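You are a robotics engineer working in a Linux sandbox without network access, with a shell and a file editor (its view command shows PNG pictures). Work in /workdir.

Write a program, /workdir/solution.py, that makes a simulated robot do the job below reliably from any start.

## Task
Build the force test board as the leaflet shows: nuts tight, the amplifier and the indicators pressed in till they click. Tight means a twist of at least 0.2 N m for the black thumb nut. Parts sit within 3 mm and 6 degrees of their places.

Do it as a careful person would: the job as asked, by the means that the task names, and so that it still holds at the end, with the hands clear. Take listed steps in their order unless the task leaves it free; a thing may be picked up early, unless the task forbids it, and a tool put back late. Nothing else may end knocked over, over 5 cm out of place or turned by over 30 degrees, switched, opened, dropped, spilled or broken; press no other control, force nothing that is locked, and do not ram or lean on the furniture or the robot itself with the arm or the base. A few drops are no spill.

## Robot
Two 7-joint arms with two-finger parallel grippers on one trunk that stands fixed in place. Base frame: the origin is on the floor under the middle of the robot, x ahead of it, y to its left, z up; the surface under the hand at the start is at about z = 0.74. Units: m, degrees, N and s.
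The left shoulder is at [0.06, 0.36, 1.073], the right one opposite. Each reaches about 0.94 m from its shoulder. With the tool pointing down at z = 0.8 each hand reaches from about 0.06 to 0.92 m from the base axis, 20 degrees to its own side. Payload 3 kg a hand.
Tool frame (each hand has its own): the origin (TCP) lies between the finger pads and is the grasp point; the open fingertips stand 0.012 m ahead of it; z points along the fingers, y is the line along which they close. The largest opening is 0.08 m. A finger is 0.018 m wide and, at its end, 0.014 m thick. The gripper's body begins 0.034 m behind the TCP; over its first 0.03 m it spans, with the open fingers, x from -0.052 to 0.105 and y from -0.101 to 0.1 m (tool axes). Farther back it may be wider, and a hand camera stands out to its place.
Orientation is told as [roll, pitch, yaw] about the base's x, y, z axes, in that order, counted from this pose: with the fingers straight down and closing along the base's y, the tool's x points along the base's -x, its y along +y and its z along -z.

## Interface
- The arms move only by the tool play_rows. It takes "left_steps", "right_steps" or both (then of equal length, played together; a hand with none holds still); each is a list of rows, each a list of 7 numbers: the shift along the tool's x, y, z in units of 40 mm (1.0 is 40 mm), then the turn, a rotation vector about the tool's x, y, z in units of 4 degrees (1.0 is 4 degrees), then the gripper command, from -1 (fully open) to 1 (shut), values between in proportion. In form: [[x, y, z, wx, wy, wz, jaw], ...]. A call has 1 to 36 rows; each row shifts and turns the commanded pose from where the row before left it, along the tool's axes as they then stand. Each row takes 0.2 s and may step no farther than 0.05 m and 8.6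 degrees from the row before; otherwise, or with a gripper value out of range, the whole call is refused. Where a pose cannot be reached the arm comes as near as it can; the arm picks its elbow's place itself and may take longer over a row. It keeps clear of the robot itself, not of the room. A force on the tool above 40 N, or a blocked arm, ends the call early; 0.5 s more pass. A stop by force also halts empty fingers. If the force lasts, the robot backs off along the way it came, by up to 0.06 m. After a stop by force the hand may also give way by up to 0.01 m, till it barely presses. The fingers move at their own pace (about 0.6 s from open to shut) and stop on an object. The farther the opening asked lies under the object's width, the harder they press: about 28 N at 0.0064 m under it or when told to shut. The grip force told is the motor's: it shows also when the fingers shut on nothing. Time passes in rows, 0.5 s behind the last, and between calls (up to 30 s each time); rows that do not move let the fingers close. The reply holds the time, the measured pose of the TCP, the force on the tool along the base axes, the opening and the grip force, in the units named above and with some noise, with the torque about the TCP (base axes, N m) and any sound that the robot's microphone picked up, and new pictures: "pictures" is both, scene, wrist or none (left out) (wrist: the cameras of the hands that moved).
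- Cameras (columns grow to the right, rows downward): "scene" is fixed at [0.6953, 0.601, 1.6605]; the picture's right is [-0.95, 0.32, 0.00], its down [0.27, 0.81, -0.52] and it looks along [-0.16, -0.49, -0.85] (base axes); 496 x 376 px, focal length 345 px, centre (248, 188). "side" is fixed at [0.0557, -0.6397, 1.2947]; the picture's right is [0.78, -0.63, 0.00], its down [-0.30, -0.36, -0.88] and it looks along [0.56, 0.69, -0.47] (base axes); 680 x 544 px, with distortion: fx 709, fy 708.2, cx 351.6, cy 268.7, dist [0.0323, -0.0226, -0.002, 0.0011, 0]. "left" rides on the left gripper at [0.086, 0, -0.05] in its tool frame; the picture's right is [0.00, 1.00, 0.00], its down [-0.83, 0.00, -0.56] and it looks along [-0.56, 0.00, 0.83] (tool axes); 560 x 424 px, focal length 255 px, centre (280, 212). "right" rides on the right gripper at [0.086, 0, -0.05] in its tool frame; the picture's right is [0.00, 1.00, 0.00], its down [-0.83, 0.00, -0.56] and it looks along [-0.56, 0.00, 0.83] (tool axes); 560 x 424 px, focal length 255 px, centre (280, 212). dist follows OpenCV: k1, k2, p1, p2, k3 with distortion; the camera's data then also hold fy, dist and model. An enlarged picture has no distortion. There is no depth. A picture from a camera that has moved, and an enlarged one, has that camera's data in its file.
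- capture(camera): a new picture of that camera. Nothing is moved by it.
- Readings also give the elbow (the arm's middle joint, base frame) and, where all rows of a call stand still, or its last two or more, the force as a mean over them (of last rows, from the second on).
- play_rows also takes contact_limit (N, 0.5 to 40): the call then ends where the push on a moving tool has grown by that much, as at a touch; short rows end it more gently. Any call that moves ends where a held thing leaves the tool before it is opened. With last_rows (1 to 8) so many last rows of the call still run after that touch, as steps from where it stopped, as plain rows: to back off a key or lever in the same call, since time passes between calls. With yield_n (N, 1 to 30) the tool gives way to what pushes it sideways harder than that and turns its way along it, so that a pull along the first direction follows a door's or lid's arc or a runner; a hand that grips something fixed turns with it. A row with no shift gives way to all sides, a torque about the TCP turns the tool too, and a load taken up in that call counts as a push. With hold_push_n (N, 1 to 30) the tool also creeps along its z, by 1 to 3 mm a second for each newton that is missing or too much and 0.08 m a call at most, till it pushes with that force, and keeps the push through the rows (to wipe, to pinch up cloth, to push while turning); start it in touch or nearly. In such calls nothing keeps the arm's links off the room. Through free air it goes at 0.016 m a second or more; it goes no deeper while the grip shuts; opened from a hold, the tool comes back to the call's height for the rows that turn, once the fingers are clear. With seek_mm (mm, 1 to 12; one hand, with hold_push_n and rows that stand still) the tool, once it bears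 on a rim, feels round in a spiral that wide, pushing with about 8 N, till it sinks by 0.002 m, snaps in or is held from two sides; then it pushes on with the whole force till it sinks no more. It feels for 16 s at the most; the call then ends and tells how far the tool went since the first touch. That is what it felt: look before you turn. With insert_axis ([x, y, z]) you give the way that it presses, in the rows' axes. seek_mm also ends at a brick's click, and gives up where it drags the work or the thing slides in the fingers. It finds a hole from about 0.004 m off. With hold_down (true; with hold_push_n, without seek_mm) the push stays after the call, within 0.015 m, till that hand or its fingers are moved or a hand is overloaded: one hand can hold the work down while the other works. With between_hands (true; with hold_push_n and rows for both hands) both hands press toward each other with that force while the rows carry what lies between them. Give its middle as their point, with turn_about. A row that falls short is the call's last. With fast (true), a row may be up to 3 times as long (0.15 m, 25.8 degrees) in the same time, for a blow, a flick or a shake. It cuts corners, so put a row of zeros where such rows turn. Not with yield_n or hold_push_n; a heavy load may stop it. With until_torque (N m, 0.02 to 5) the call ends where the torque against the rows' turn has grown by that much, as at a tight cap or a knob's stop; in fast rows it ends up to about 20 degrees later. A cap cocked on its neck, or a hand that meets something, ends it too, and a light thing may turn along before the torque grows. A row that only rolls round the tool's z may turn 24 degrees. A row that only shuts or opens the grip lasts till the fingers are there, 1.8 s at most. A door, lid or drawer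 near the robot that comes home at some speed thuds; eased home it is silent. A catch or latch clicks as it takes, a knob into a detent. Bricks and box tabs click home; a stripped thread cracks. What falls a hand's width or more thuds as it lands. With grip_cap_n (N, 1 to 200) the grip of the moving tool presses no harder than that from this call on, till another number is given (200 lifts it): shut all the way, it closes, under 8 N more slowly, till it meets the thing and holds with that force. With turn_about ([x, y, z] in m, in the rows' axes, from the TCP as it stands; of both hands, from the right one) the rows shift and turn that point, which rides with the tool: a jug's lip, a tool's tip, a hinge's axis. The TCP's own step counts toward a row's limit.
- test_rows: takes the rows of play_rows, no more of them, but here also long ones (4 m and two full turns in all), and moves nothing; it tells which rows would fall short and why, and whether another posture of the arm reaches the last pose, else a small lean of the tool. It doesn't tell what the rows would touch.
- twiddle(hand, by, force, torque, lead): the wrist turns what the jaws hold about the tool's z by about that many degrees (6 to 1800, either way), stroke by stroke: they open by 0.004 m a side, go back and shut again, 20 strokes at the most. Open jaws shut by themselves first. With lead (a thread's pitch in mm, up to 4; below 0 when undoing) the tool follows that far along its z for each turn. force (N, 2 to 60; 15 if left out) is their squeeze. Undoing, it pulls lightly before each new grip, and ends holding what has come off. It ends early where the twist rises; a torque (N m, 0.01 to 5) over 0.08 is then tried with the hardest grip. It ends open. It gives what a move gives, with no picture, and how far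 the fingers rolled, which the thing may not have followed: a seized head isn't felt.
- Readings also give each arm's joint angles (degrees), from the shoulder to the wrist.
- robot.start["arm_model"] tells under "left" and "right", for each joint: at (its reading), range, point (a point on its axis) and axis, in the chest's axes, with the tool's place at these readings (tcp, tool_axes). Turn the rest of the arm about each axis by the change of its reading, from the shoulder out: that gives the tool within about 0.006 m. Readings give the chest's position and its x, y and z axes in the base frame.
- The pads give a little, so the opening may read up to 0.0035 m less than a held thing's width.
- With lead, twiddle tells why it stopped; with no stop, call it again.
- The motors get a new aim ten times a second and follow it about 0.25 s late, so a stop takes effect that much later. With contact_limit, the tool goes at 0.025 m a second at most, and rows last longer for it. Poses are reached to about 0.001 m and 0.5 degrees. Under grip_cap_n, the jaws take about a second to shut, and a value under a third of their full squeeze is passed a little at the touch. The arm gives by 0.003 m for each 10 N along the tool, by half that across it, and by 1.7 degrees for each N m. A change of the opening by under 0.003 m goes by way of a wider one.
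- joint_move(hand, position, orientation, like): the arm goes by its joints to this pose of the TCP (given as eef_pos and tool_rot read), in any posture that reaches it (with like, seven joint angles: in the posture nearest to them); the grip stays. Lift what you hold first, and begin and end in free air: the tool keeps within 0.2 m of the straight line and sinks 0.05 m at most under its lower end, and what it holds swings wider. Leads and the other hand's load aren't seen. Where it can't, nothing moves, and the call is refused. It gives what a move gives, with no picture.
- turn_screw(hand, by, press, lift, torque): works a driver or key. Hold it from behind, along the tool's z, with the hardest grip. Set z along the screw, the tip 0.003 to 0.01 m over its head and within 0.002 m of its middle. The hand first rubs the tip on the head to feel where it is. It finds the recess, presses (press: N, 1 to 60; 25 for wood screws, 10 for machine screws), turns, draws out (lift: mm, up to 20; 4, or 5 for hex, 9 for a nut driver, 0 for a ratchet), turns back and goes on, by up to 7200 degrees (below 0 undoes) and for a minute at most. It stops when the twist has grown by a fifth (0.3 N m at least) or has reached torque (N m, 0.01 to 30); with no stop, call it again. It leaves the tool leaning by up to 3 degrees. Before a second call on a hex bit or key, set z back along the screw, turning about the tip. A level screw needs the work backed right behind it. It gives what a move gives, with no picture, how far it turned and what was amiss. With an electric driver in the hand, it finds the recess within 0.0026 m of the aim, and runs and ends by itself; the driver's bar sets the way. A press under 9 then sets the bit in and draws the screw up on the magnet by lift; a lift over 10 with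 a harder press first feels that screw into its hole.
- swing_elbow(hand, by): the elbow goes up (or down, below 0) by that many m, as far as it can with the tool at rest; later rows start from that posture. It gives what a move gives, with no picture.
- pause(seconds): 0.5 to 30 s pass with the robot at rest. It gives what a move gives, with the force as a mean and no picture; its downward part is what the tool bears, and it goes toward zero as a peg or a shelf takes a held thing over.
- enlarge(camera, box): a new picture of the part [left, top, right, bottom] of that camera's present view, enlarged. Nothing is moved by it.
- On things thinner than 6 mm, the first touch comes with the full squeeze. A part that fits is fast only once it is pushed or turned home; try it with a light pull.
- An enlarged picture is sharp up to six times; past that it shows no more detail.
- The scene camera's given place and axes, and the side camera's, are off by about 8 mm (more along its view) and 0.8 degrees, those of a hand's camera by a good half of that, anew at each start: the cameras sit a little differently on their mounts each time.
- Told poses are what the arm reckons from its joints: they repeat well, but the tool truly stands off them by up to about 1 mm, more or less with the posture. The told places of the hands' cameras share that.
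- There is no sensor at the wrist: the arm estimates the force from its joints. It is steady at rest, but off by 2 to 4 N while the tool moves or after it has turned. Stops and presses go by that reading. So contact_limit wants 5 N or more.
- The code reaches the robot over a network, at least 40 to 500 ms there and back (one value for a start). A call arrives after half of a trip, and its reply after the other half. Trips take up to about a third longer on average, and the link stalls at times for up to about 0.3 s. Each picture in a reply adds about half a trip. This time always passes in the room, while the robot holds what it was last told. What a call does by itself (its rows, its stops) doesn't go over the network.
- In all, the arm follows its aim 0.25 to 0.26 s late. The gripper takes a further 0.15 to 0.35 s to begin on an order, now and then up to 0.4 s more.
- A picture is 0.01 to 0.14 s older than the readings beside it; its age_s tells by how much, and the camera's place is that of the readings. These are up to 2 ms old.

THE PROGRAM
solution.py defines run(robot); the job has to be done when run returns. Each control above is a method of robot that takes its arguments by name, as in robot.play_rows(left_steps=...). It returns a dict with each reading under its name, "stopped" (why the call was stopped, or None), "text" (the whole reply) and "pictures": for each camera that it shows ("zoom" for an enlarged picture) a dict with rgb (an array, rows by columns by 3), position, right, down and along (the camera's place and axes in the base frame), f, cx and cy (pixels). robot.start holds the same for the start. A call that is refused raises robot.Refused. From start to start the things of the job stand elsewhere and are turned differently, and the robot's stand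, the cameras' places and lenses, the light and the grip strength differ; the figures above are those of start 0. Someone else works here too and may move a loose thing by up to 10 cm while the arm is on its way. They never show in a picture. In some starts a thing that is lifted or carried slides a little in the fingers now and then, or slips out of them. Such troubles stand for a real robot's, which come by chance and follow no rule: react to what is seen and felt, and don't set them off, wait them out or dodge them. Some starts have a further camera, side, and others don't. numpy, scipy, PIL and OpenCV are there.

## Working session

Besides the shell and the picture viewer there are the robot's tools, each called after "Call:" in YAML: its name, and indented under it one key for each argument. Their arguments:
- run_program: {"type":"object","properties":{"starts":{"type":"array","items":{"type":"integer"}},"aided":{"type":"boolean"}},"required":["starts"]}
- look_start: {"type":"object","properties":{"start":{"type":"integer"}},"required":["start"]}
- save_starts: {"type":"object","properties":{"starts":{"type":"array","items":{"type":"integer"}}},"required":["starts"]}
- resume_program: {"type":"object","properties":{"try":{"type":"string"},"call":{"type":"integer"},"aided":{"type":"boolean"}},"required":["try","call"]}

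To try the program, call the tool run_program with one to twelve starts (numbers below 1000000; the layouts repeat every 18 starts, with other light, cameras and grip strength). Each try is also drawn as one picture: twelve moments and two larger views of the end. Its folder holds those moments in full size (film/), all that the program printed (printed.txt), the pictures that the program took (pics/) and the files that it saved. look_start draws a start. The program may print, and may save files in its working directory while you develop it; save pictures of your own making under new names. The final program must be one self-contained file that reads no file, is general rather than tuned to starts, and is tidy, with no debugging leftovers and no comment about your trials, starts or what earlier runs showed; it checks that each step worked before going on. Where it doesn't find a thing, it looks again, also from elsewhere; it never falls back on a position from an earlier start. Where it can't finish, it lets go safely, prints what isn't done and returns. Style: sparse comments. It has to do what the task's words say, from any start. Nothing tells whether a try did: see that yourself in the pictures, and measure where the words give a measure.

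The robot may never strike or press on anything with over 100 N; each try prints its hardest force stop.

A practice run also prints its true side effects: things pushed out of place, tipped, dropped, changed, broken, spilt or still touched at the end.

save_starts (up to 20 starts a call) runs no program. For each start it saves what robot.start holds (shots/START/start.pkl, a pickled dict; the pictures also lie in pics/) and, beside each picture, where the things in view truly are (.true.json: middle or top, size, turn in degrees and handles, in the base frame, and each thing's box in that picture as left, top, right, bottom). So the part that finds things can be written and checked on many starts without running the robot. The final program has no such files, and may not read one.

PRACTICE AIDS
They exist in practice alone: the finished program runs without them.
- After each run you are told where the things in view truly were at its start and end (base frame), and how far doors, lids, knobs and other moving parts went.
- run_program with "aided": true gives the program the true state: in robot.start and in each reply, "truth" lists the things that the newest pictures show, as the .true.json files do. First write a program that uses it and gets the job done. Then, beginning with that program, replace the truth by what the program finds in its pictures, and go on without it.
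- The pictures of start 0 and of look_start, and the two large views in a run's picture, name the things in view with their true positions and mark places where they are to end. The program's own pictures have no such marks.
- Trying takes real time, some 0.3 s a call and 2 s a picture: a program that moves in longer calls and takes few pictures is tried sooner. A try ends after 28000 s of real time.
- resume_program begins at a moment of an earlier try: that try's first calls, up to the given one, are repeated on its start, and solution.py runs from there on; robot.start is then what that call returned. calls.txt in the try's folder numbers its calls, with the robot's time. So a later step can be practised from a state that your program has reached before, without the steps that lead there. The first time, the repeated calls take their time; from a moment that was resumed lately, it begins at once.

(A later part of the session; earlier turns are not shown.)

Call:
run_program:
  starts: [73,74,75,76,77,78,79,80,85,86,87,88]

```text
start 73: the program ran to its end; ended at 1223 s after 520 calls; force stops 0; side effects: none; picture: runs/021_start73/film.png
truly, at the start (base frame, m): rubber damper middle [0.698, 0.269, 0.755], turned -19.0 degrees; load cell middle [0.731, 0.491, 0.758], turned -139.0 degrees; brass spacer middle [0.658, 0.396, 0.754], turned -132.0 degrees; rubber damper middle [0.548, 0.148, 0.752], turned -77.0 degrees; load cell middle [0.831, 0.355, 0.753], turned 47.0 degrees; brass spacer middle [0.856, 0.498, 0.744], turned -6.0 degrees; white lamp panel middle [0.765, 0.105, 0.766], turned -90.0 degrees; black thumb nut middle [0.809, -0.183, 0.757], turned 115.0 degrees; black thumb nut middle [0.588, -0.197, 0.757], turned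 121.0 degrees; green amplifier middle [0.692, -0.317, 0.752], turned -138.0 degrees; red indicator middle [0.537, -0.264, 0.751], turned -119.0 degrees; red indicator middle [0.586, -0.34, 0.747], turned 179.0 degrees; green indicator middle [0.563, -0.033, 0.761], turned -30.0 degrees; red indicator middle [0.827, 0.16, 0.747], turned -91.0 degrees; red indicator middle [0.797, -0.326, 0.751], turned -127.0 degrees; force board base middle [0.64, 0.105, 0.786], turned -90.0 degrees
truly, at the end (base frame, m): rubber damper middle [0.64, 0.202, 0.767], turned -22.0 degrees; load cell middle [0.639, 0.202, 0.78], turned -131.0 degrees; brass spacer middle [0.64, 0.202, 0.792], turned -142.0 degrees; rubber damper middle [0.639, 0.011, 0.767], turned -33.0 degrees; load cell middle [0.639, 0.012, 0.78], turned -46.0 degrees; brass spacer middle [0.639, 0.011, 0.792], turned 58.0 degrees; white lamp panel middle [0.639, 0.107, 0.801], turned -90.0 degrees; black thumb nut middle [0.639, 0.202, 0.812], turned 108.0 degrees; black thumb nut middle [0.639, 0.012, 0.812], turned 113.0 degrees; green amplifier middle [0.639, 0.107, 0.776], turned 90.0 degrees; red indicator middle [0.627, 0.161, 0.809], turned 143.0 degrees; red indicator middle [0.627, 0.053, 0.809], turned -120.0 degrees; green indicator middle [0.627, 0.107, 0.809], turned -23.0 degrees; red indicator middle [0.651, 0.134, 0.809], turned 2.0 degrees; red indicator middle [0.651, 0.08, 0.809], turned -147.0 degrees
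The board is built.

start 74: the program ran to its end; ended at 996 s after 485 calls; force stops 0; side effects: none; picture: runs/021_start74/film.png
truly, at the start (base frame, m): rubber damper middle [0.512, 0.27, 0.745], turned -45.0 degrees; load cell middle [0.804, 0.139, 0.758], turned -104.0 degrees; brass spacer middle [0.478, 0.207, 0.744], turned 5.0 degrees; rubber damper middle [0.686, 0.189, 0.755], turned -75.0 degrees; load cell middle [0.833, 0.233, 0.748], turned -167.0 degrees; brass spacer middle [0.59, 0.043, 0.754], turned -149.0 degrees; white lamp panel middle [0.765, -0.145, 0.766], turned -90.0 degrees; black thumb nut middle [0.826, -0.164, 0.749], turned 152.0 degrees; black thumb nut middle [0.568, -0.542, 0.752], turned 158.0 degrees; green amplifier middle [0.545, -0.462, 0.758], turned 132.0 degrees; red indicator middle [0.499, -0.359, 0.747], turned -95.0 degrees; red indicator middle [0.674, -0.593, 0.747], turned -165.0 degrees; green indicator middle [0.577, -0.238, 0.761], turned -56.0 degrees; red indicator middle [0.689, -0.417, 0.761], turned -116.0 degrees; red indicator middle [0.831, -0.228, 0.751], turned 149.0 degrees; force board base middle [0.64, -0.145, 0.786], turned -90.0 degrees
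truly, at the end (base frame, m): rubber damper middle [0.64, -0.24, 0.767], turned 171.0 degrees; load cell middle [0.642, -0.05, 0.78], turned -120.0 degrees; brass spacer middle [0.64, -0.24, 0.792], turned -21.0 degrees; rubber damper middle [0.642, -0.049, 0.767], turned -68.0 degrees; load cell middle [0.64, -0.239, 0.78], turned 138.0 degrees; brass spacer middle [0.641, -0.05, 0.792], turned -143.0 degrees; white lamp panel middle [0.641, -0.145, 0.801], turned -90.0 degrees; black thumb nut middle [0.641, -0.05, 0.812], turned 42.0 degrees; black thumb nut middle [0.64, -0.24, 0.812], turned -68.0 degrees; green amplifier middle [0.641, -0.145, 0.776], turned 89.0 degrees; red indicator middle [0.654, -0.118, 0.809], turned 89.0 degrees; red indicator middle [0.63, -0.091, 0.809], turned 17.0 degrees; green indicator middle [0.629, -0.145, 0.809], turned -58.0 degrees; red indicator middle [0.629, -0.199, 0.809], turned -119.0 degrees; red indicator middle [0.653, -0.172, 0.809], turned -143.0 degrees
The board is built.

start 75: the program ran to its end; ended at 906 s after 468 calls; force stops 0; side effects: none; picture: runs/021_start75/film.png
truly, at the start (base frame, m): rubber damper middle [0.542, 0.353, 0.751], turned -178.0 degrees; load cell middle [0.631, 0.294, 0.758], turned 14.0 degrees; brass spacer middle [0.673, 0.364, 0.754], turned -108.0 degrees; rubber damper middle [0.784, 0.39, 0.755], turned -151.0 degrees; load cell middle [0.537, 0.09, 0.748], turned 38.0 degrees; brass spacer middle [0.76, 0.453, 0.75], turned 135.0 degrees; white lamp panel middle [0.765, 0.055, 0.766], turned -90.0 degrees; black thumb nut middle [0.78, -0.268, 0.757], turned 80.0 degrees; black thumb nut middle [0.809, -0.331, 0.757], turned 65.0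 degrees; green amplifier middle [0.589, -0.178, 0.762], turned -86.0 degrees; red indicator middle [0.713, -0.04, 0.761], turned 146.0 degrees; red indicator middle [0.693, -0.223, 0.761], turned -143.0 degrees; green indicator middle [0.672, -0.162, 0.761], turned -99.0 degrees; red indicator middle [0.702, -0.003, 0.761], turned 176.0 degrees; red indicator middle [0.827, -0.179, 0.751], turned -136.0 degrees; force board base middle [0.64, 0.055, 0.786], turned -90.0 degrees
truly, at the end (base frame, m): rubber damper middle [0.64, -0.039, 0.767], turned -117.0 degrees; load cell middle [0.641, 0.151, 0.78], turned 13.0 degrees; brass spacer middle [0.641, 0.151, 0.792], turned -136.0 degrees; rubber damper middle [0.641, 0.151, 0.767], turned -175.0 degrees; load cell middle [0.639, -0.039, 0.78], turned 20.0 degrees; brass spacer middle [0.64, -0.039, 0.792], turned 38.0 degrees; white lamp panel middle [0.641, 0.057, 0.801], turned -91.0 degrees; black thumb nut middle [0.639, -0.039, 0.812], turned 64.0 degrees; black thumb nut middle [0.641, 0.151, 0.812], turned -7.0 degrees; green amplifier middle [0.64, 0.056, 0.776], turned 90.0 degrees; red indicator middle [0.628, 0.003, 0.809], turned -121.0 degrees; red indicator middle [0.652, 0.03, 0.809], turned -113.0 degrees; green indicator middle [0.629, 0.057, 0.809], turned -59.0 degrees; red indicator middle [0.629, 0.111, 0.809], turned -73.0 degrees; red indicator middle [0.653, 0.084, 0.809], turned -141.0 degrees
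The board is built.

start 76: the program ran to its end; ended at 998 s after 446 calls; force stops 0; side effects: none; picture: runs/021_start76/film.png
truly, at the start (base frame, m): rubber damper middle [0.581, 0.217, 0.755], turned -99.0 degrees; load cell middle [0.746, 0.451, 0.756], turned -25.0 degrees; brass spacer middle [0.811, 0.387, 0.754], turned -81.0 degrees; rubber damper middle [0.765, 0.304, 0.755], turned -147.0 degrees; load cell middle [0.579, 0.277, 0.758], turned 170.0 degrees; brass spacer middle [0.597, 0.499, 0.744], turned 104.0 degrees; white lamp panel middle [0.765, 0.055, 0.766], turned -90.0 degrees; black thumb nut middle [0.855, -0.249, 0.747], turned 130.0 degrees; black thumb nut middle [0.71, -0.157, 0.757], turned 146.0 degrees; green amplifier middle [0.639, -0.37, 0.752], turned -167.0 degrees; red indicator middle [0.825, 0.06, 0.751], turned 145.0 degrees; red indicator middle [0.697, -0.213, 0.761], turned 146.0 degrees; green indicator middle [0.557, -0.111, 0.761], turned -156.0 degrees; red indicator middle [0.449, 0.081, 0.747], turned -91.0 degrees; red indicator middle [0.499, -0.321, 0.747], turned 86.0 degrees; force board base middle [0.64, 0.055, 0.786], turned -90.0 degrees
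truly, at the end (base frame, m): rubber damper middle [0.639, -0.039, 0.767], turned -122.0 degrees; load cell middle [0.639, -0.039, 0.78], turned -89.0 degrees; brass spacer middle [0.641, 0.151, 0.792], turned -79.0 degrees; rubber damper middle [0.641, 0.151, 0.767], turned -176.0 degrees; load cell middle [0.641, 0.151, 0.78], turned 146.0 degrees; brass spacer middle [0.64, -0.04, 0.792], turned 62.0 degrees; white lamp panel middle [0.64, 0.055, 0.801], turned -91.0 degrees; black thumb nut middle [0.641, 0.151, 0.812], turned 111.0 degrees; black thumb nut middle [0.639, -0.039, 0.812], turned 107.0 degrees; green amplifier middle [0.64, 0.056, 0.776], turned -91.0 degrees; red indicator middle [0.629, 0.109, 0.809], turned 74.0 degrees; red indicator middle [0.652, 0.082, 0.809], turned 127.0 degrees; green indicator middle [0.628, 0.055, 0.809], turned -152.0 degrees; red indicator middle [0.652, 0.028, 0.809], turned 122.0 degrees; red indicator middle [0.627, 0.001, 0.809], turned -102.0 degrees
The board is built.

start 77: the program ran to its end; ended at 1124 s after 524 calls; force stops 0; side effects: none; picture: runs/021_start77/film.png
truly, at the start (base frame, m): rubber damper middle [0.74, 0.418, 0.755], turned 97.0 degrees; load cell middle [0.64, 0.601, 0.756], turned -152.0 degrees; brass spacer middle [0.819, 0.632, 0.744], turned 30.0 degrees; rubber damper middle [0.568, 0.287, 0.755], turned 91.0 degrees; load cell middle [0.55, 0.451, 0.756], turned -92.0 degrees; brass spacer middle [0.725, 0.198, 0.754], turned -168.0 degrees; white lamp panel middle [0.765, 0.205, 0.766], turned -90.0 degrees; black thumb nut middle [0.531, 0.103, 0.747], turned 44.0 degrees; black thumb nut middle [0.851, -0.178, 0.747], turned 144.0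 degrees; green amplifier middle [0.596, 0.027, 0.762], turned -117.0 degrees; red indicator middle [0.644, -0.235, 0.751], turned 21.0 degrees; red indicator middle [0.596, -0.154, 0.761], turned 172.0 degrees; green indicator middle [0.713, -0.001, 0.761], turned 27.0 degrees; red indicator middle [0.76, -0.108, 0.761], turned -102.0 degrees; red indicator middle [0.609, -0.199, 0.751], turned 46.0 degrees; force board base middle [0.64, 0.205, 0.786], turned -90.0 degrees
truly, at the end (base frame, m): rubber damper middle [0.641, 0.301, 0.767], turned 91.0 degrees; load cell middle [0.639, 0.11, 0.78], turned -147.0 degrees; brass spacer middle [0.641, 0.301, 0.792], turned -57.0 degrees; rubber damper middle [0.639, 0.111, 0.767], turned 66.0 degrees; load cell middle [0.641, 0.301, 0.78], turned -79.0 degrees; brass spacer middle [0.639, 0.111, 0.792], turned -87.0 degrees; white lamp panel middle [0.64, 0.206, 0.801], turned -91.0 degrees; black thumb nut middle [0.639, 0.111, 0.812], turned 18.0 degrees; black thumb nut middle [0.641, 0.301, 0.812], turned 140.0 degrees; green amplifier middle [0.64, 0.206, 0.776], turned -90.0 degrees; red indicator middle [0.652, 0.233, 0.809], turned 168.0 degrees; red indicator middle [0.652, 0.179, 0.809], turned 144.0 degrees; green indicator middle [0.628, 0.206, 0.809], turned 64.0 degrees; red indicator middle [0.627, 0.152, 0.809], turned 7.0 degrees; red indicator middle [0.629, 0.26, 0.809], turned 53.0 degrees
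The board is built.

start 78: the program ran to its end; ended at 978 s after 507 calls; force stops 0; side effects: none; picture: runs/021_start78/film.png
truly, at the start (base frame, m): rubber damper middle [0.716, 0.208, 0.755], turned 87.0 degrees; load cell middle [0.679, 0.368, 0.758], turned -19.0 degrees; brass spacer middle [0.566, 0.411, 0.754], turned -39.0 degrees; rubber damper middle [0.774, 0.253, 0.755], turned 178.0 degrees; load cell middle [0.743, 0.515, 0.748], turned -99.0 degrees; brass spacer middle [0.531, 0.167, 0.744], turned -128.0 degrees; white lamp panel middle [0.765, 0.105, 0.766], turned -90.0 degrees; black thumb nut middle [0.531, -0.006, 0.747], turned 29.0 degrees; black thumb nut middle [0.781, -0.331, 0.747], turned 122.0 degrees; green amplifier middle [0.553, -0.159, 0.757], turned 12.0 degrees; red indicator middle [0.795, -0.227, 0.761], turned 134.0 degrees; red indicator middle [0.65, -0.317, 0.751], turned -57.0 degrees; green indicator middle [0.829, -0.157, 0.751], turned 133.0 degrees; red indicator middle [0.847, 0.091, 0.751], turned 35.0 degrees; red indicator middle [0.736, -0.256, 0.761], turned -38.0 degrees; force board base middle [0.64, 0.105, 0.786], turned -90.0 degrees
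truly, at the end (base frame, m): rubber damper middle [0.641, 0.199, 0.767], turned 83.0 degrees; load cell middle [0.642, 0.199, 0.78], turned -41.0 degrees; brass spacer middle [0.641, 0.01, 0.792], turned -51.0 degrees; rubber damper middle [0.64, 0.01, 0.767], turned 146.0 degrees; load cell middle [0.64, 0.009, 0.78], turned -99.0 degrees; brass spacer middle [0.641, 0.2, 0.792], turned -143.0 degrees; white lamp panel middle [0.641, 0.104, 0.801], turned -90.0 degrees; black thumb nut middle [0.64, 0.01, 0.812], turned 1.0 degrees; black thumb nut middle [0.641, 0.2, 0.812], turned -155.0 degrees; green amplifier middle [0.641, 0.105, 0.776], turned -90.0 degrees; red indicator middle [0.654, 0.131, 0.809], turned 115.0 degrees; red indicator middle [0.653, 0.077, 0.809], turned 3.0 degrees; green indicator middle [0.629, 0.104, 0.809], turned -152.0 degrees; red indicator middle [0.63, 0.158, 0.809], turned -129.0 degrees; red indicator middle [0.629, 0.05, 0.809], turned 2.0 degrees
The board is built.

start 79: the program ran to its end; ended at 1069 s after 494 calls; force stops 0; side effects: none; picture: runs/021_start79/film.png
truly, at the start (base frame, m): rubber damper middle [0.564, 0.523, 0.755], turned 165.0 degrees; load cell middle [0.637, 0.403, 0.758], turned 132.0 degrees; brass spacer middle [0.494, 0.359, 0.752], turned -93.0 degrees; rubber damper middle [0.494, 0.422, 0.751], turned 129.0 degrees; load cell middle [0.721, 0.54, 0.758], turned -23.0 degrees; brass spacer middle [0.839, 0.502, 0.744], turned 105.0 degrees; white lamp panel middle [0.715, 0.155, 0.766], turned -90.0 degrees; black thumb nut middle [0.614, -0.227, 0.757], turned 90.0 degrees; black thumb nut middle [0.517, -0.122, 0.757], turned -131.0 degrees; green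 amplifier middle [0.758, -0.064, 0.758], turned -1.0 degrees; red indicator middle [0.627, -0.069, 0.761], turned -134.0 degrees; red indicator middle [0.784, -0.138, 0.751], turned 130.0 degrees; green indicator middle [0.78, 0.007, 0.747], turned 143.0 degrees; red indicator middle [0.724, -0.249, 0.751], turned 18.0 degrees; red indicator middle [0.635, -0.279, 0.751], turned 46.0 degrees; force board base middle [0.59, 0.155, 0.786], turned -90.0 degrees
truly, at the end (base frame, m): rubber damper middle [0.589, 0.061, 0.767], turned 143.0 degrees; load cell middle [0.59, 0.061, 0.78], turned 133.0 degrees; brass spacer middle [0.591, 0.25, 0.792], turned 147.0 degrees; rubber damper middle [0.591, 0.25, 0.767], turned 125.0 degrees; load cell middle [0.591, 0.251, 0.78], turned -50.0 degrees; brass spacer middle [0.59, 0.061, 0.792], turned -30.0 degrees; white lamp panel middle [0.591, 0.155, 0.801], turned -91.0 degrees; black thumb nut middle [0.591, 0.25, 0.812], turned 160.0 degrees; black thumb nut middle [0.589, 0.06, 0.812], turned -168.0 degrees; green amplifier middle [0.59, 0.155, 0.776], turned -91.0 degrees; red indicator middle [0.602, 0.128, 0.809], turned -118.0 degrees; red indicator middle [0.579, 0.209, 0.809], turned -138.0 degrees; green indicator middle [0.579, 0.155, 0.809], turned 107.0 degrees; red indicator middle [0.578, 0.101, 0.809], turned 33.0 degrees; red indicator middle [0.603, 0.182, 0.809], turned 32.0 degrees
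The board is built.

start 80: the program ran to its end; ended at 977 s after 456 calls; force stops 1, the hardest at 40 N; side effects: none; picture: runs/021_start80/film.png
truly, at the start (base frame, m): rubber damper middle [0.759, 0.333, 0.755], turned 34.0 degrees; load cell middle [0.668, 0.503, 0.755], turned -115.0 degrees; brass spacer middle [0.644, 0.434, 0.754], turned 41.0 degrees; rubber damper middle [0.668, 0.147, 0.755], turned 1.0 degrees; load cell middle [0.643, 0.385, 0.758], turned 177.0 degrees; brass spacer middle [0.556, 0.267, 0.754], turned -12.0 degrees; white lamp panel middle [0.715, 0.105, 0.766], turned -90.0 degrees; black thumb nut middle [0.779, -0.296, 0.747], turned -162.0 degrees; black thumb nut middle [0.626, -0.135, 0.757], turned -179.0 degrees; green amplifier middle [0.512, -0.068, 0.762], turned 60.0 degrees; red indicator middle [0.637, -0.087, 0.761], turned -89.0 degrees; red indicator middle [0.689, -0.336, 0.747], turned -152.0 degrees; green indicator middle [0.633, -0.332, 0.751], turned 13.0 degrees; red indicator middle [0.529, 0.094, 0.761], turned 168.0 degrees; red indicator middle [0.538, -0.279, 0.761], turned -92.0 degrees; force board base middle [0.59, 0.105, 0.786], turned -90.0 degrees
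truly, at the end (base frame, m): rubber damper middle [0.59, 0.011, 0.767], turned 61.0 degrees; load cell middle [0.591, 0.201, 0.78], turned -99.0 degrees; brass spacer middle [0.591, 0.201, 0.792], turned 14.0 degrees; rubber damper middle [0.592, 0.201, 0.767], turned 4.0 degrees; load cell middle [0.589, 0.011, 0.78], turned 149.0 degrees; brass spacer middle [0.589, 0.011, 0.792], turned -171.0 degrees; white lamp panel middle [0.59, 0.105, 0.801], turned -91.0 degrees; black thumb nut middle [0.591, 0.201, 0.812], turned 164.0 degrees; black thumb nut middle [0.589, 0.011, 0.812], turned -172.0 degrees; green amplifier middle [0.59, 0.106, 0.776], turned 90.0 degrees; red indicator middle [0.578, 0.052, 0.809], turned -105.0 degrees; red indicator middle [0.602, 0.078, 0.809], turned 123.0 degrees; green indicator middle [0.578, 0.106, 0.809], turned 63.0 degrees; red indicator middle [0.603, 0.132, 0.809], turned 175.0 degrees; red indicator middle [0.579, 0.159, 0.809], turned -26.0 degrees
The board is built.

start 85: the program ran to its end; ended at 1061 s after 505 calls; force stops 1, the hardest at 40 N; side effects: none; picture: runs/021_start85/film.png
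truly, at the start (base frame, m): rubber damper middle [0.511, 0.355, 0.755], turned -180.0 degrees; load cell middle [0.631, 0.622, 0.748], turned -54.0 degrees; brass spacer middle [0.703, 0.564, 0.754], turned -85.0 degrees; rubber damper middle [0.519, 0.423, 0.755], turned -31.0 degrees; load cell middle [0.761, 0.533, 0.758], turned 72.0 degrees; brass spacer middle [0.659, 0.314, 0.754], turned 72.0 degrees; white lamp panel middle [0.715, 0.205, 0.766], turned -90.0 degrees; black thumb nut middle [0.781, -0.051, 0.747], turned 82.0 degrees; black thumb nut middle [0.663, -0.222, 0.747], turned 23.0 degrees; green amplifier middle [0.477, 0.26, 0.752], turned 22.0 degrees; red indicator middle [0.653, -0.061, 0.761], turned -51.0 degrees; red indicator middle [0.59, -0.232, 0.751], turned 106.0 degrees; green indicator middle [0.538, -0.161, 0.761], turned 135.0 degrees; red indicator middle [0.506, 0.0, 0.761], turned 3.0 degrees; red indicator middle [0.522, -0.213, 0.751], turned -21.0 degrees; force board base middle [0.59, 0.205, 0.786], turned -90.0 degrees
truly, at the end (base frame, m): rubber damper middle [0.59, 0.111, 0.767], turned -152.0 degrees; load cell middle [0.589, 0.111, 0.78], turned -73.0 degrees; brass spacer middle [0.591, 0.301, 0.792], turned -119.0 degrees; rubber damper middle [0.591, 0.3, 0.767], turned -36.0 degrees; load cell middle [0.591, 0.3, 0.78], turned 53.0 degrees; brass spacer middle [0.589, 0.111, 0.792], turned 71.0 degrees; white lamp panel middle [0.59, 0.205, 0.801], turned -91.0 degrees; black thumb nut middle [0.591, 0.301, 0.812], turned 122.0 degrees; black thumb nut middle [0.589, 0.111, 0.812], turned -116.0 degrees; green amplifier middle [0.59, 0.206, 0.776], turned 90.0 degrees; red indicator middle [0.578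, 0.151, 0.809], turned 49.0 degrees; red indicator middle [0.602, 0.178, 0.809], turned -169.0 degrees; green indicator middle [0.578, 0.205, 0.809], turned 105.0 degrees; red indicator middle [0.579, 0.259, 0.809], turned 61.0 degrees; red indicator middle [0.602, 0.232, 0.809], turned -46.0 degrees
The board is built.

start 86: the program ran to its end; ended at 874 s after 440 calls; force stops 0; side effects: none; picture: runs/021_start86/film.png
truly, at the start (base frame, m): rubber damper middle [0.512, -0.016, 0.745], turned 76.0 degrees; load cell middle [0.581, 0.447, 0.758], turned 130.0 degrees; brass spacer middle [0.831, 0.433, 0.744], turned -15.0 degrees; rubber damper middle [0.671, 0.385, 0.755], turned 154.0 degrees; load cell middle [0.536, 0.272, 0.748], turned 71.0 degrees; brass spacer middle [0.67, 0.472, 0.754], turned 103.0 degrees; white lamp panel middle [0.765, 0.105, 0.766], turned -90.0 degrees; black thumb nut middle [0.539, 0.122, 0.747], turned -143.0 degrees; black thumb nut middle [0.639, -0.336, 0.747], turned 86.0 degrees; green amplifier middle [0.548, -0.298, 0.752], turned 133.0 degrees; red indicator middle [0.689, -0.252, 0.761], turned 149.0 degrees; red indicator middle [0.712, 0.045, 0.761], turned -9.0 degrees; green indicator middle [0.691, -0.334, 0.751], turned -177.0 degrees; red indicator middle [0.829, -0.239, 0.751], turned 10.0 degrees; red indicator middle [0.797, -0.264, 0.761], turned -2.0 degrees; force board base middle [0.64, 0.105, 0.786], turned -90.0 degrees
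truly, at the end (base frame, m): rubber damper middle [0.64, 0.012, 0.767], turned 84.0 degrees; load cell middle [0.64, 0.201, 0.78], turned 149.0 degrees; brass spacer middle [0.639, 0.012, 0.792], turned -18.0 degrees; rubber damper middle [0.641, 0.202, 0.767], turned 157.0 degrees; load cell middle [0.64, 0.012, 0.78], turned 72.0 degrees; brass spacer middle [0.641, 0.202, 0.792], turned 66.0 degrees; white lamp panel middle [0.641, 0.107, 0.801], turned -90.0 degrees; black thumb nut middle [0.639, 0.012, 0.812], turned 168.0 degrees; black thumb nut middle [0.641, 0.201, 0.812], turned 133.0 degrees; green amplifier middle [0.64, 0.107, 0.776], turned -91.0 degrees; red indicator middle [0.628, 0.053, 0.809], turned 114.0 degrees; red indicator middle [0.653, 0.134, 0.809], turned -8.0 degrees; green indicator middle [0.629, 0.107, 0.809], turned -76.0 degrees; red indicator middle [0.652, 0.08, 0.809], turned -8.0 degrees; red indicator middle [0.629, 0.161, 0.809], turned 115.0 degrees
The board is built.

start 87: the program ran to its end; ended at 953 s after 437 calls; force stops 0; side effects: none; picture: runs/021_start87/film.png
truly, at the start (base frame, m): rubber damper middle [0.624, 0.27, 0.755], turned -70.0 degrees; load cell middle [0.487, 0.295, 0.753], turned 88.0 degrees; brass spacer middle [0.807, 0.378, 0.744], turned -74.0 degrees; rubber damper middle [0.501, 0.15, 0.753], turned -12.0 degrees; load cell middle [0.779, 0.438, 0.753], turned -167.0 degrees; brass spacer middle [0.726, 0.413, 0.754], turned -36.0 degrees; white lamp panel middle [0.715, 0.105, 0.766], turned -90.0 degrees; black thumb nut middle [0.731, -0.088, 0.757], turned 161.0 degrees; black thumb nut middle [0.677, -0.282, 0.757], turned 20.0 degrees;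 green amplifier middle [0.504, -0.07, 0.757], turned 12.0 degrees; red indicator middle [0.483, -0.124, 0.751], turned -91.0 degrees; red indicator middle [0.524, -0.125, 0.761], turned -145.0 degrees; green indicator middle [0.677, -0.327, 0.751], turned -175.0 degrees; red indicator middle [0.78, 0.05, 0.751], turned -9.0 degrees; red indicator middle [0.814, -0.129, 0.751], turned -108.0 degrees; force board base middle [0.59, 0.105, 0.786], turned -90.0 degrees
truly, at the end (base frame, m): rubber damper middle [0.59, 0.011, 0.767], turned -114.0 degrees; load cell middle [0.592, 0.201, 0.78], turned 86.0 degrees; brass spacer middle [0.589, 0.011, 0.792], turned 170.0 degrees; rubber damper middle [0.591, 0.201, 0.767], turned 5.0 degrees; load cell middle [0.59, 0.011, 0.78], turned 101.0 degrees; brass spacer middle [0.592, 0.201, 0.792], turned -62.0 degrees; white lamp panel middle [0.591, 0.106, 0.801], turned -90.0 degrees; black thumb nut middle [0.589, 0.011, 0.812], turned 154.0 degrees; black thumb nut middle [0.591, 0.201, 0.812], turned 57.0 degrees; green amplifier middle [0.59, 0.106, 0.776], turned 90.0 degrees; red indicator middle [0.578, 0.052, 0.809], turned -21.0 degrees; red indicator middle [0.603, 0.133, 0.809], turned -167.0 degrees; green indicator middle [0.579, 0.106, 0.809], turned 136.0 degrees; red indicator middle [0.579, 0.16, 0.809], turned -91.0 degrees; red indicator middle [0.603, 0.079, 0.809], turned -71.0 degrees
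The board is built.

start 88: the program ran to its end; ended at 966 s after 437 calls; force stops 1, the hardest at 40 N; side effects: none; picture: runs/021_start88/film.png
truly, at the start (base frame, m): rubber damper middle [0.476, 0.303, 0.745], turned -3.0 degrees; load cell middle [0.594, 0.396, 0.758], turned -84.0 degrees; brass spacer middle [0.64, 0.467, 0.754], turned 37.0 degrees; rubber damper middle [0.706, 0.342, 0.755], turned -14.0 degrees; load cell middle [0.792, 0.411, 0.748], turned -21.0 degrees; brass spacer middle [0.775, 0.21, 0.75], turned 72.0 degrees; white lamp panel middle [0.715, 0.105, 0.766], turned -90.0 degrees; black thumb nut middle [0.543, -0.322, 0.747], turned 46.0 degrees; black thumb nut middle [0.518, 0.018, 0.757], turned -44.0 degrees; green amplifier middle [0.569, -0.263, 0.762], turned 150.0 degrees; red indicator middle [0.615, -0.334, 0.751], turned -34.0 degrees; red indicator middle [0.521, -0.062, 0.761], turned -177.0 degrees; green indicator middle [0.777, -0.072, 0.751], turned 10.0 degrees; red indicator middle [0.639, -0.111, 0.761], turned 143.0 degrees; red indicator middle [0.486, 0.079, 0.751], turned -22.0 degrees; force board base middle [0.59, 0.105, 0.786], turned -90.0 degrees
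truly, at the end (base frame, m): rubber damper middle [0.591, 0.2, 0.767], turned 9.0 degrees; load cell middle [0.591, 0.2, 0.78], turned -127.0 degrees; brass spacer middle [0.591, 0.2, 0.792], turned -64.0 degrees; rubber damper middle [0.59, 0.01, 0.767], turned -20.0 degrees; load cell middle [0.589, 0.01, 0.78], turned 15.0 degrees; brass spacer middle [0.59, 0.01, 0.792], turned -112.0 degrees; white lamp panel middle [0.59, 0.105, 0.801], turned -91.0 degrees; black thumb nut middle [0.589, 0.01, 0.812], turned 57.0 degrees; black thumb nut middle [0.591, 0.2, 0.812], turned -58.0 degrees; green amplifier middle [0.59, 0.105, 0.776], turned -91.0 degrees; red indicator middle [0.602, 0.132, 0.809], turned 100.0 degrees; red indicator middle [0.577, 0.051, 0.809], turned -106.0 degrees; green indicator middle [0.578, 0.105, 0.809], turned 11.0 degrees; red indicator middle [0.602, 0.078, 0.809], turned 166.0 degrees; red indicator middle [0.579, 0.159, 0.809], turned -106.0 degrees
The board is built.
```

```bash
cd /workdir && ls && ls runs | tail -15 && wc -l src/*.py
```

```text
__pycache__
dev
log.txt
mk.sh
pics
runs
shots
solution.py
src
src_013
src_016
src_021
start0
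tmp
018_start72
019_start72
020_start71
021_start73
021_start74
021_start75
021_start76
021_start77
021_start78
021_start79
021_start80
021_start85
021_start86
021_start87
021_start88
  353 src/a_core.py
  103 src/b_shapes.py
  168 src/c_fit.py
  165 src/d_world.py
  191 src/e_see.py
  194 src/f_plan.py
  523 src/g_job.py
 1697 total
```

```bash
cd /workdir && grep -E "PRINT trying|UNWIND|go FAILED|passed its limit|left the tool" runs/021_start*/log.txt | cut -c1-260
```

```text
runs/021_start73/log.txt: 958.5    > l [603.8 -78.4 866.1] F [1.0, 3.1, -0.7] w0.0 stopped in row 8 (left hand): the held thing left the tool; the commanded pose is now the measured one
runs/021_start73/log.txt: 958.5  go FAILED left the hand was stopped on its way ([657.7 141.2 844.4] t139 h-135 y45) at ([603.8 -78.4 866.1] t153 h25 y34) strain 0 [0.88, 33.59, 77.86, -140.33] [-108.4, -42.7, 147.2, 100.4, -8.0, 33.6, -92.4]
runs/021_start73/log.txt: 958.5 PRINT trying again: the hand was stopped on its way
runs/021_start74/log.txt: 148.9 PRINT trying again: the rubber damper has moved
runs/021_start75/log.txt: 120.5 PRINT trying again: the amplifier has moved
runs/021_start77/log.txt: 125.8 PRINT trying again: the rubber damper isn't where it was seen
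runs/021_start77/log.txt: 373.0    > l [682.2 380.5 842.2] F [-1.0, 0.4, 0.2] w0.0 stopped in row 8 (left hand): the held thing left the tool; the commanded pose is now the measured one
runs/021_start77/log.txt: 373.0  go FAILED left the hand was stopped on its way ([641.2 298.5 860.3] t170 h90 y90) at ([682.2 380.5 842.2] t170 h78 y79) strain 0 [0.7, 15.75, 39.43, -69.99] [-20.8, 32.9, 21.1, 111.0, -33.1, 40.0, -78.3]
runs/021_start77/log.txt: 373.0 PRINT trying again: the hand was stopped on its way
runs/021_start77/log.txt: 406.8    > l [752.2 516.0 805.1] F [-2.4, 0.5, -0.4] w0.0 stopped in row 6 (left hand): the held thing left the tool; the commanded pose is now the measured one
runs/021_start77/log.txt: 406.8 PRINT trying again: the brass spacer has slipped out
runs/021_start77/log.txt: 656.0 PRINT trying again: the thumb nut isn't where it was seen
runs/021_start77/log.txt: 663.0 PRINT trying again: the thumb nut isn't where it was seen
runs/021_start78/log.txt: 490.6 PRINT trying again: the thumb nut isn't where it was seen
runs/021_start78/log.txt: 816.4 PRINT trying again: the fingers didn't get the red indicator
runs/021_start78/log.txt: 839.9 PRINT trying again: no room for the fingers round the red indicator
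runs/021_start79/log.txt: 877.0    > r [611.2 50.7 862.0] F [-1.7, 2.9, 0.3] w0.0 heard: thud | stopped in row 12 (right hand): the held thing left the tool; the commanded pose is now the measured one
runs/021_start79/log.txt: 877.0  go FAILED right the hand was stopped on its way ([603.2 181.7 845.4] t150 h-1 y-1) at ([611.2 50.7 862.0] t154 h-18 y-19) strain 0.01105 [0.87, 42.91, 32.79, -97.79] [11.0, 40.6, 32.9, 101.6, -65.5, 46.0, -77.3]
runs/021_start79/log.txt: 877.0 PRINT trying again: the hand was stopped on its way
runs/021_start80/log.txt: 831.4    > r [577.4 51.1 817.2] F [-0.9, 0.0, 0.5] w22.6 heard: pop | stopped in row 1 (right hand): the force on the tool passed its limit at 40 N (the readings are from after the stop); the commanded pose is now the measured one
runs/021_start85/log.txt: 123.3 PRINT trying again: the rubber damper isn't where it was seen
runs/021_start85/log.txt: 710.1    > l [590.2 298.7 819.0] F [2.1, -4.5, -2.6] w26.2 stopped in row 8 (left hand): the force on the tool passed its limit at 40 N (the readings are from after the stop); the commanded pose is now the measured one
runs/021_start85/log.txt: 831.1 PRINT trying again: the green indicator isn't where it was seen
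runs/021_start88/log.txt: 235.9    > l [591.6 200.7 788.4] F [-3.6, 0.9, 3.1] w36.3 the left tool went since the first touch: [-0.0012, 0.0002, 0.0001] | stopped in row 4 (left hand): the force on the tool passed its limit at 40 N (the readings are from after 
```

```bash
cd /workdir && for s in 80 85 88; do echo == $s; grep -n -B14 -A10 "passed its limit" runs/021_start$s/log.txt | cut -c1-330; done
```

```text
== 80
146- 795.5  gauge red indicator 2 pic[94] s0.76 d[0.0 -0.2 1.3] 0.1deg h 1.3
147- 795.5  press
148- 799.9    > r [601.8 78.7 832.2] F [0.4, -0.1, 2.7] w0.0 heard: snap
149- 802.9  board pic[95] s0.90 d[0.1 0.0 -0.1] 0.0deg [0.4 0.2 -0.8] -0.67
150- 802.9  gauge red indicator 2 pic[95] s0.74 d[0.1 0.1 -0.0] 0.0deg h -0.0
151- 802.9 DONE red indicator 2 
152- 807.8 INSPECT red indicator ([46.9 -192.2 0.8] t0 h-174 y18) s0.90 -> red indicator ([47.0 -192.4 0.8] t0 h-152 y-15) s0.93 [96, 97] 
153- 807.8  plan right w14 pitch0 at [-0.0 -0.0 7.2] tilt0 yaw105  to None strain 0.0 crowd 0.0
154- 820.6  pick pic[98] s0.82 d[0.4 -1.1 -0.0] 0.0deg w12.6 g35 
155- 823.9  hand pic99 s0.65 moved [-0.0 0.0 0.7] 0.1deg
156- 823.9  board pic[99] s0.88 d[-0.2 0.1 -0.1] 0.0deg [0.3 0.3 -1.0] -0.66
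157- 823.9  lined [577.6 51.5 816.0] tilt0 yaw89 lift 3.5 i 3
158- 830.1    > r [577.5 50.6 817.2] F [1.0, -1.7, 2.2] w12.6 heard: snap
159- 830.1  let go [577.5 50.6 817.2] w12.6 click True
160: 831.4    > r [577.4 51.1 817.2] F [-0.9, 0.0, 0.5] w22.6 heard: pop | stopped in row 1 (right hand): the force on the tool passed its limit at 40 N (the readings are from after the stop); the commanded pose is now the measured one
161- 834.6  board pic[100] s0.80 d[-0.1 -0.1 -0.1] 0.0deg [0.2 0.3 -1.1] -0.66
162- 834.6  gauge red indicator 3 pic[100] s0.73 d[0.1 0.1 0.2] 0.0deg h 0.2
163- 834.6 DONE red indicator 3 
164- 841.0 INSPECT green indicator ([43.4 -437.1 -9.2] t0 h-168 y-6) s0.89 -> amplifier ([42.4 -440.7 -9.8] t96 h-94 y179) s-0.00 green indicator ([43.1 -437.0 -9.2] t0 h102 y-140) s0.85 [101, 102] 
165- 841.0  plan right w14 pitch37 at [-4.8 -0.0 8.5] tilt37 yaw100  to None strain 0.0 crowd 1.2
166- 853.5  pick pic[103] s0.86 d[-0.3 -0.8 -0.0] 0.0deg w12.9 g35 
167- 857.8  hand pic104 s0.67 moved [0.2 0.1 -0.4] 0.1deg
168- 857.8  board pic[104] s0.90 d[0.0 -0.1 0.1] 0.0deg [0.3 0.2 -1.0] -0.70
169- 857.8  lined [577.2 106.1 817.2] tilt37 yaw149 lift 4.5 i 0
170- 863.9  let go [578.2 106.3 820.1] w12.9 click False
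== 85
111- 567.8 DONE thumb nut 0 
112- 573.9 INSPECT thumb nut ([191.4 -256.9 -14.9] t13 h-6 y174) s0.45 -> rubber damper ([181.5 -248.8 -19.9] t90 h12 y-170) s0.13 thumb nut ([190.8 -257.1 -13.4] t0 h-12 y-162) s0.70 [82, 83, 84] 
113- 573.9  plan left w27 pitch20 at [-4.7 -0.0 9.4] tilt20 yaw-177  to None strain 1.0 crowd 0.2
114- 594.9  pick pic[85] s0.54 d[1.4 2.8 -0.0] 0.0deg w25.9 g28 
115- 598.0  hand pic86 s0.53 s0.57 moved [-0.3 0.1 0.7] 0.8deg
116- 598.0  board pic[86] s0.72 d[0.5 1.6 -0.0] 0.2deg [-0.6 -1.1 -0.1] -0.24
117- 598.0  lined [591.0 301.1 822.9] tilt19 yaw-105 lift 0.5 i 1
118- 603.6    > l [591.1 302.2 830.5] F [0.5, 1.4, 0.0] w25.9 stopped in row 9 (left hand): TOUCH
119- 603.6  let go [591.1 302.2 830.5] w25.9 click False
120- 611.1  board pic[87] s0.65 d[0.0 -0.3 0.1] 0.1deg [-0.6 -1.5 0.0] -0.15
121- 611.1  gauge thumb nut 1 pic[87] s0.71 d[-0.1 0.6 7.1] 0.1deg h 7.1
122- 685.0  screwed True  left [-100.4, -58.4, 103.3, 124.9, 69.1, 62.7, -6.4]
123- 686.3  board pic[88] s0.71 d[0.2 -0.1 -0.0] 0.0deg [-0.4 -1.5 0.0] -0.16
124- 686.3  gauge thumb nut 1 pic[88] s0.58 d[-0.1 0.4 -0.5] 0.1deg h -0.5
125: 710.1    > l [590.2 298.7 819.0] F [2.1, -4.5, -2.6] w26.2 stopped in row 8 (left hand): the force on the tool passed its limit at 40 N (the readings are from after the stop); the commanded pose is now the measured one
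126- 713.1  screwed False  left [-105.2, -44.8, 111.0, 126.2, 57.2, 51.7, -133.5]
127- 717.4  board pic[89] s0.71 d[-0.5 0.5 0.0] 0.0deg [-0.7 -1.0 -0.0] -0.12
128- 717.4  gauge thumb nut 1 pic[89] s0.56 d[0.1 0.4 -0.2] 0.3deg h -0.2
129- 768.5  screwed True  left [-99.3, -62.8, 101.2, 124.6, 72.2, 66.5, -7.4]
130- 769.8  board pic[90] s0.71 d[0.3 0.9 -0.1] 0.0deg [-0.6 -0.1 -0.0] -0.21
131- 769.8  gauge thumb nut 1 pic[90] s0.54 d[-0.2 0.3 0.2] 0.3deg h 0.2
132- 769.8 DONE thumb nut 1 
133- 779.8 INSPECT red indicator ([1.2 -438.1 -10.6] t12 h-162 y18) s0.83 -> red indicator ([-0.7 -438.1 -9.2] t0 h-60 y-130) s0.61 [91, 92] 
134- 779.8  plan right w14 pitch41 at [-4.8 -0.0 8.4] tilt41 yaw80  to None strain 0.0 crowd 1.2
135- 793.5  pick pic[93] s0.77 d[0.4 -0.0 -0.0] 0.0deg w13.0 g27 
== 88
20- 179.1  hand pic33 s0.66 moved [-0.1 0.0 -0.0] 0.2deg
21- 179.1  board pic[33] s0.57 d[-0.3 1.3 0.1] 0.0deg [-0.8 -0.4 -0.2] 0.19
22- 179.1  lined [589.8 10.7 777.8] tilt0 yaw-60 lift 20.5 i 0
23- 189.1  let go [590.3 10.4 798.1] w36.7 click False
24- 193.8  board pic[34] s0.60 d[0.2 -0.3 0.1] 0.0deg [-0.6 -0.7 -0.0] 0.18
25- 193.8  gauge rubber damper 0 pic[34] s0.61 d[0.2 0.1 -0.0] 0.0deg h -0.0
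26- 193.8 DONE rubber damper 0 
27- 200.2 INSPECT rubber damper ([-114.0 198.2 -15.7] t0 h48 y-154) s0.78 -> rubber damper ([-114.2 197.8 -15.7] t0 h-152 y-12) s0.82 thumb nut ([-108.7 193.6 -16.1] t43 h140 y-40) s0.22 [35, 36] 
28- 200.2  plan left w38 pitch10 at [0.0 -0.0 12.0] tilt10 yaw-12  to None strain 0.3 crowd 0.2
29- 213.6  pick pic[37] s0.80 d[-0.3 -0.2 -0.0] 0.0deg w36.3 g37 
30- 216.6  hand pic38 s0.55 s0.56 moved [-0.1 -0.0 -0.0] 0.2deg
31- 216.6  board pic[38] s0.70 d[1.1 0.0 -0.1] 0.0deg [0.5 -0.6 -0.1] 0.24
32- 216.6  lined [592.5 200.5 779.1] tilt10 yaw0 lift 19.5 i 1
33- 224.1    > l [592.7 200.5 820.7] F [0.5, -0.1, 0.8] w36.3 stopped in row 14 (left hand): TOUCH
34: 235.9    > l [591.6 200.7 788.4] F [-3.6, 0.9, 3.1] w36.3 the left tool went since the first touch: [-0.0012, 0.0002, 0.0001] | stopped in row 4 (left hand): the force on the tool passed its limit at 40 N (the readings are from after the stop); the commanded pose is now the measured one
35- 235.9  let go [591.6 200.7 788.4] w36.3 click False
36- 240.9  board pic[39] s0.70 d[-0.3 0.2 0.1] 0.1deg [0.2 -0.4 -0.1] 0.35
37- 240.9  gauge rubber damper 1 pic[39] s0.65 d[-0.7 -0.0 -0.1] 0.1deg h -0.1
38- 240.9 DONE rubber damper 1 
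39- 246.3 INSPECT load cell ([201.3 306.6 -12.7] t0 h-174 y-21) s0.75 -> load cell ([202.1 305.6 -12.7] t0 h120 y-52) s0.85 [40, 41] 
40- 246.3  plan left w34 pitch0 at [-0.0 -0.0 7.5] tilt0 yaw-7  to None strain 0.1 crowd 0.1
41- 259.9  pick pic[42] s0.86 d[-0.8 0.3 -0.0] 0.0deg w32.8 g37 
42- 263.7  hand pic43 s0.74 moved [0.2 -0.0 0.3] 0.5deg
43- 263.7  board pic[43] s0.51 d[-1.5 -0.3 0.2] 0.1deg [-1.3 -0.8 0.1] 0.22
44- 263.7  lined [589.6 10.4 788.4] tilt0 yaw30 lift 9.5 i 0
```

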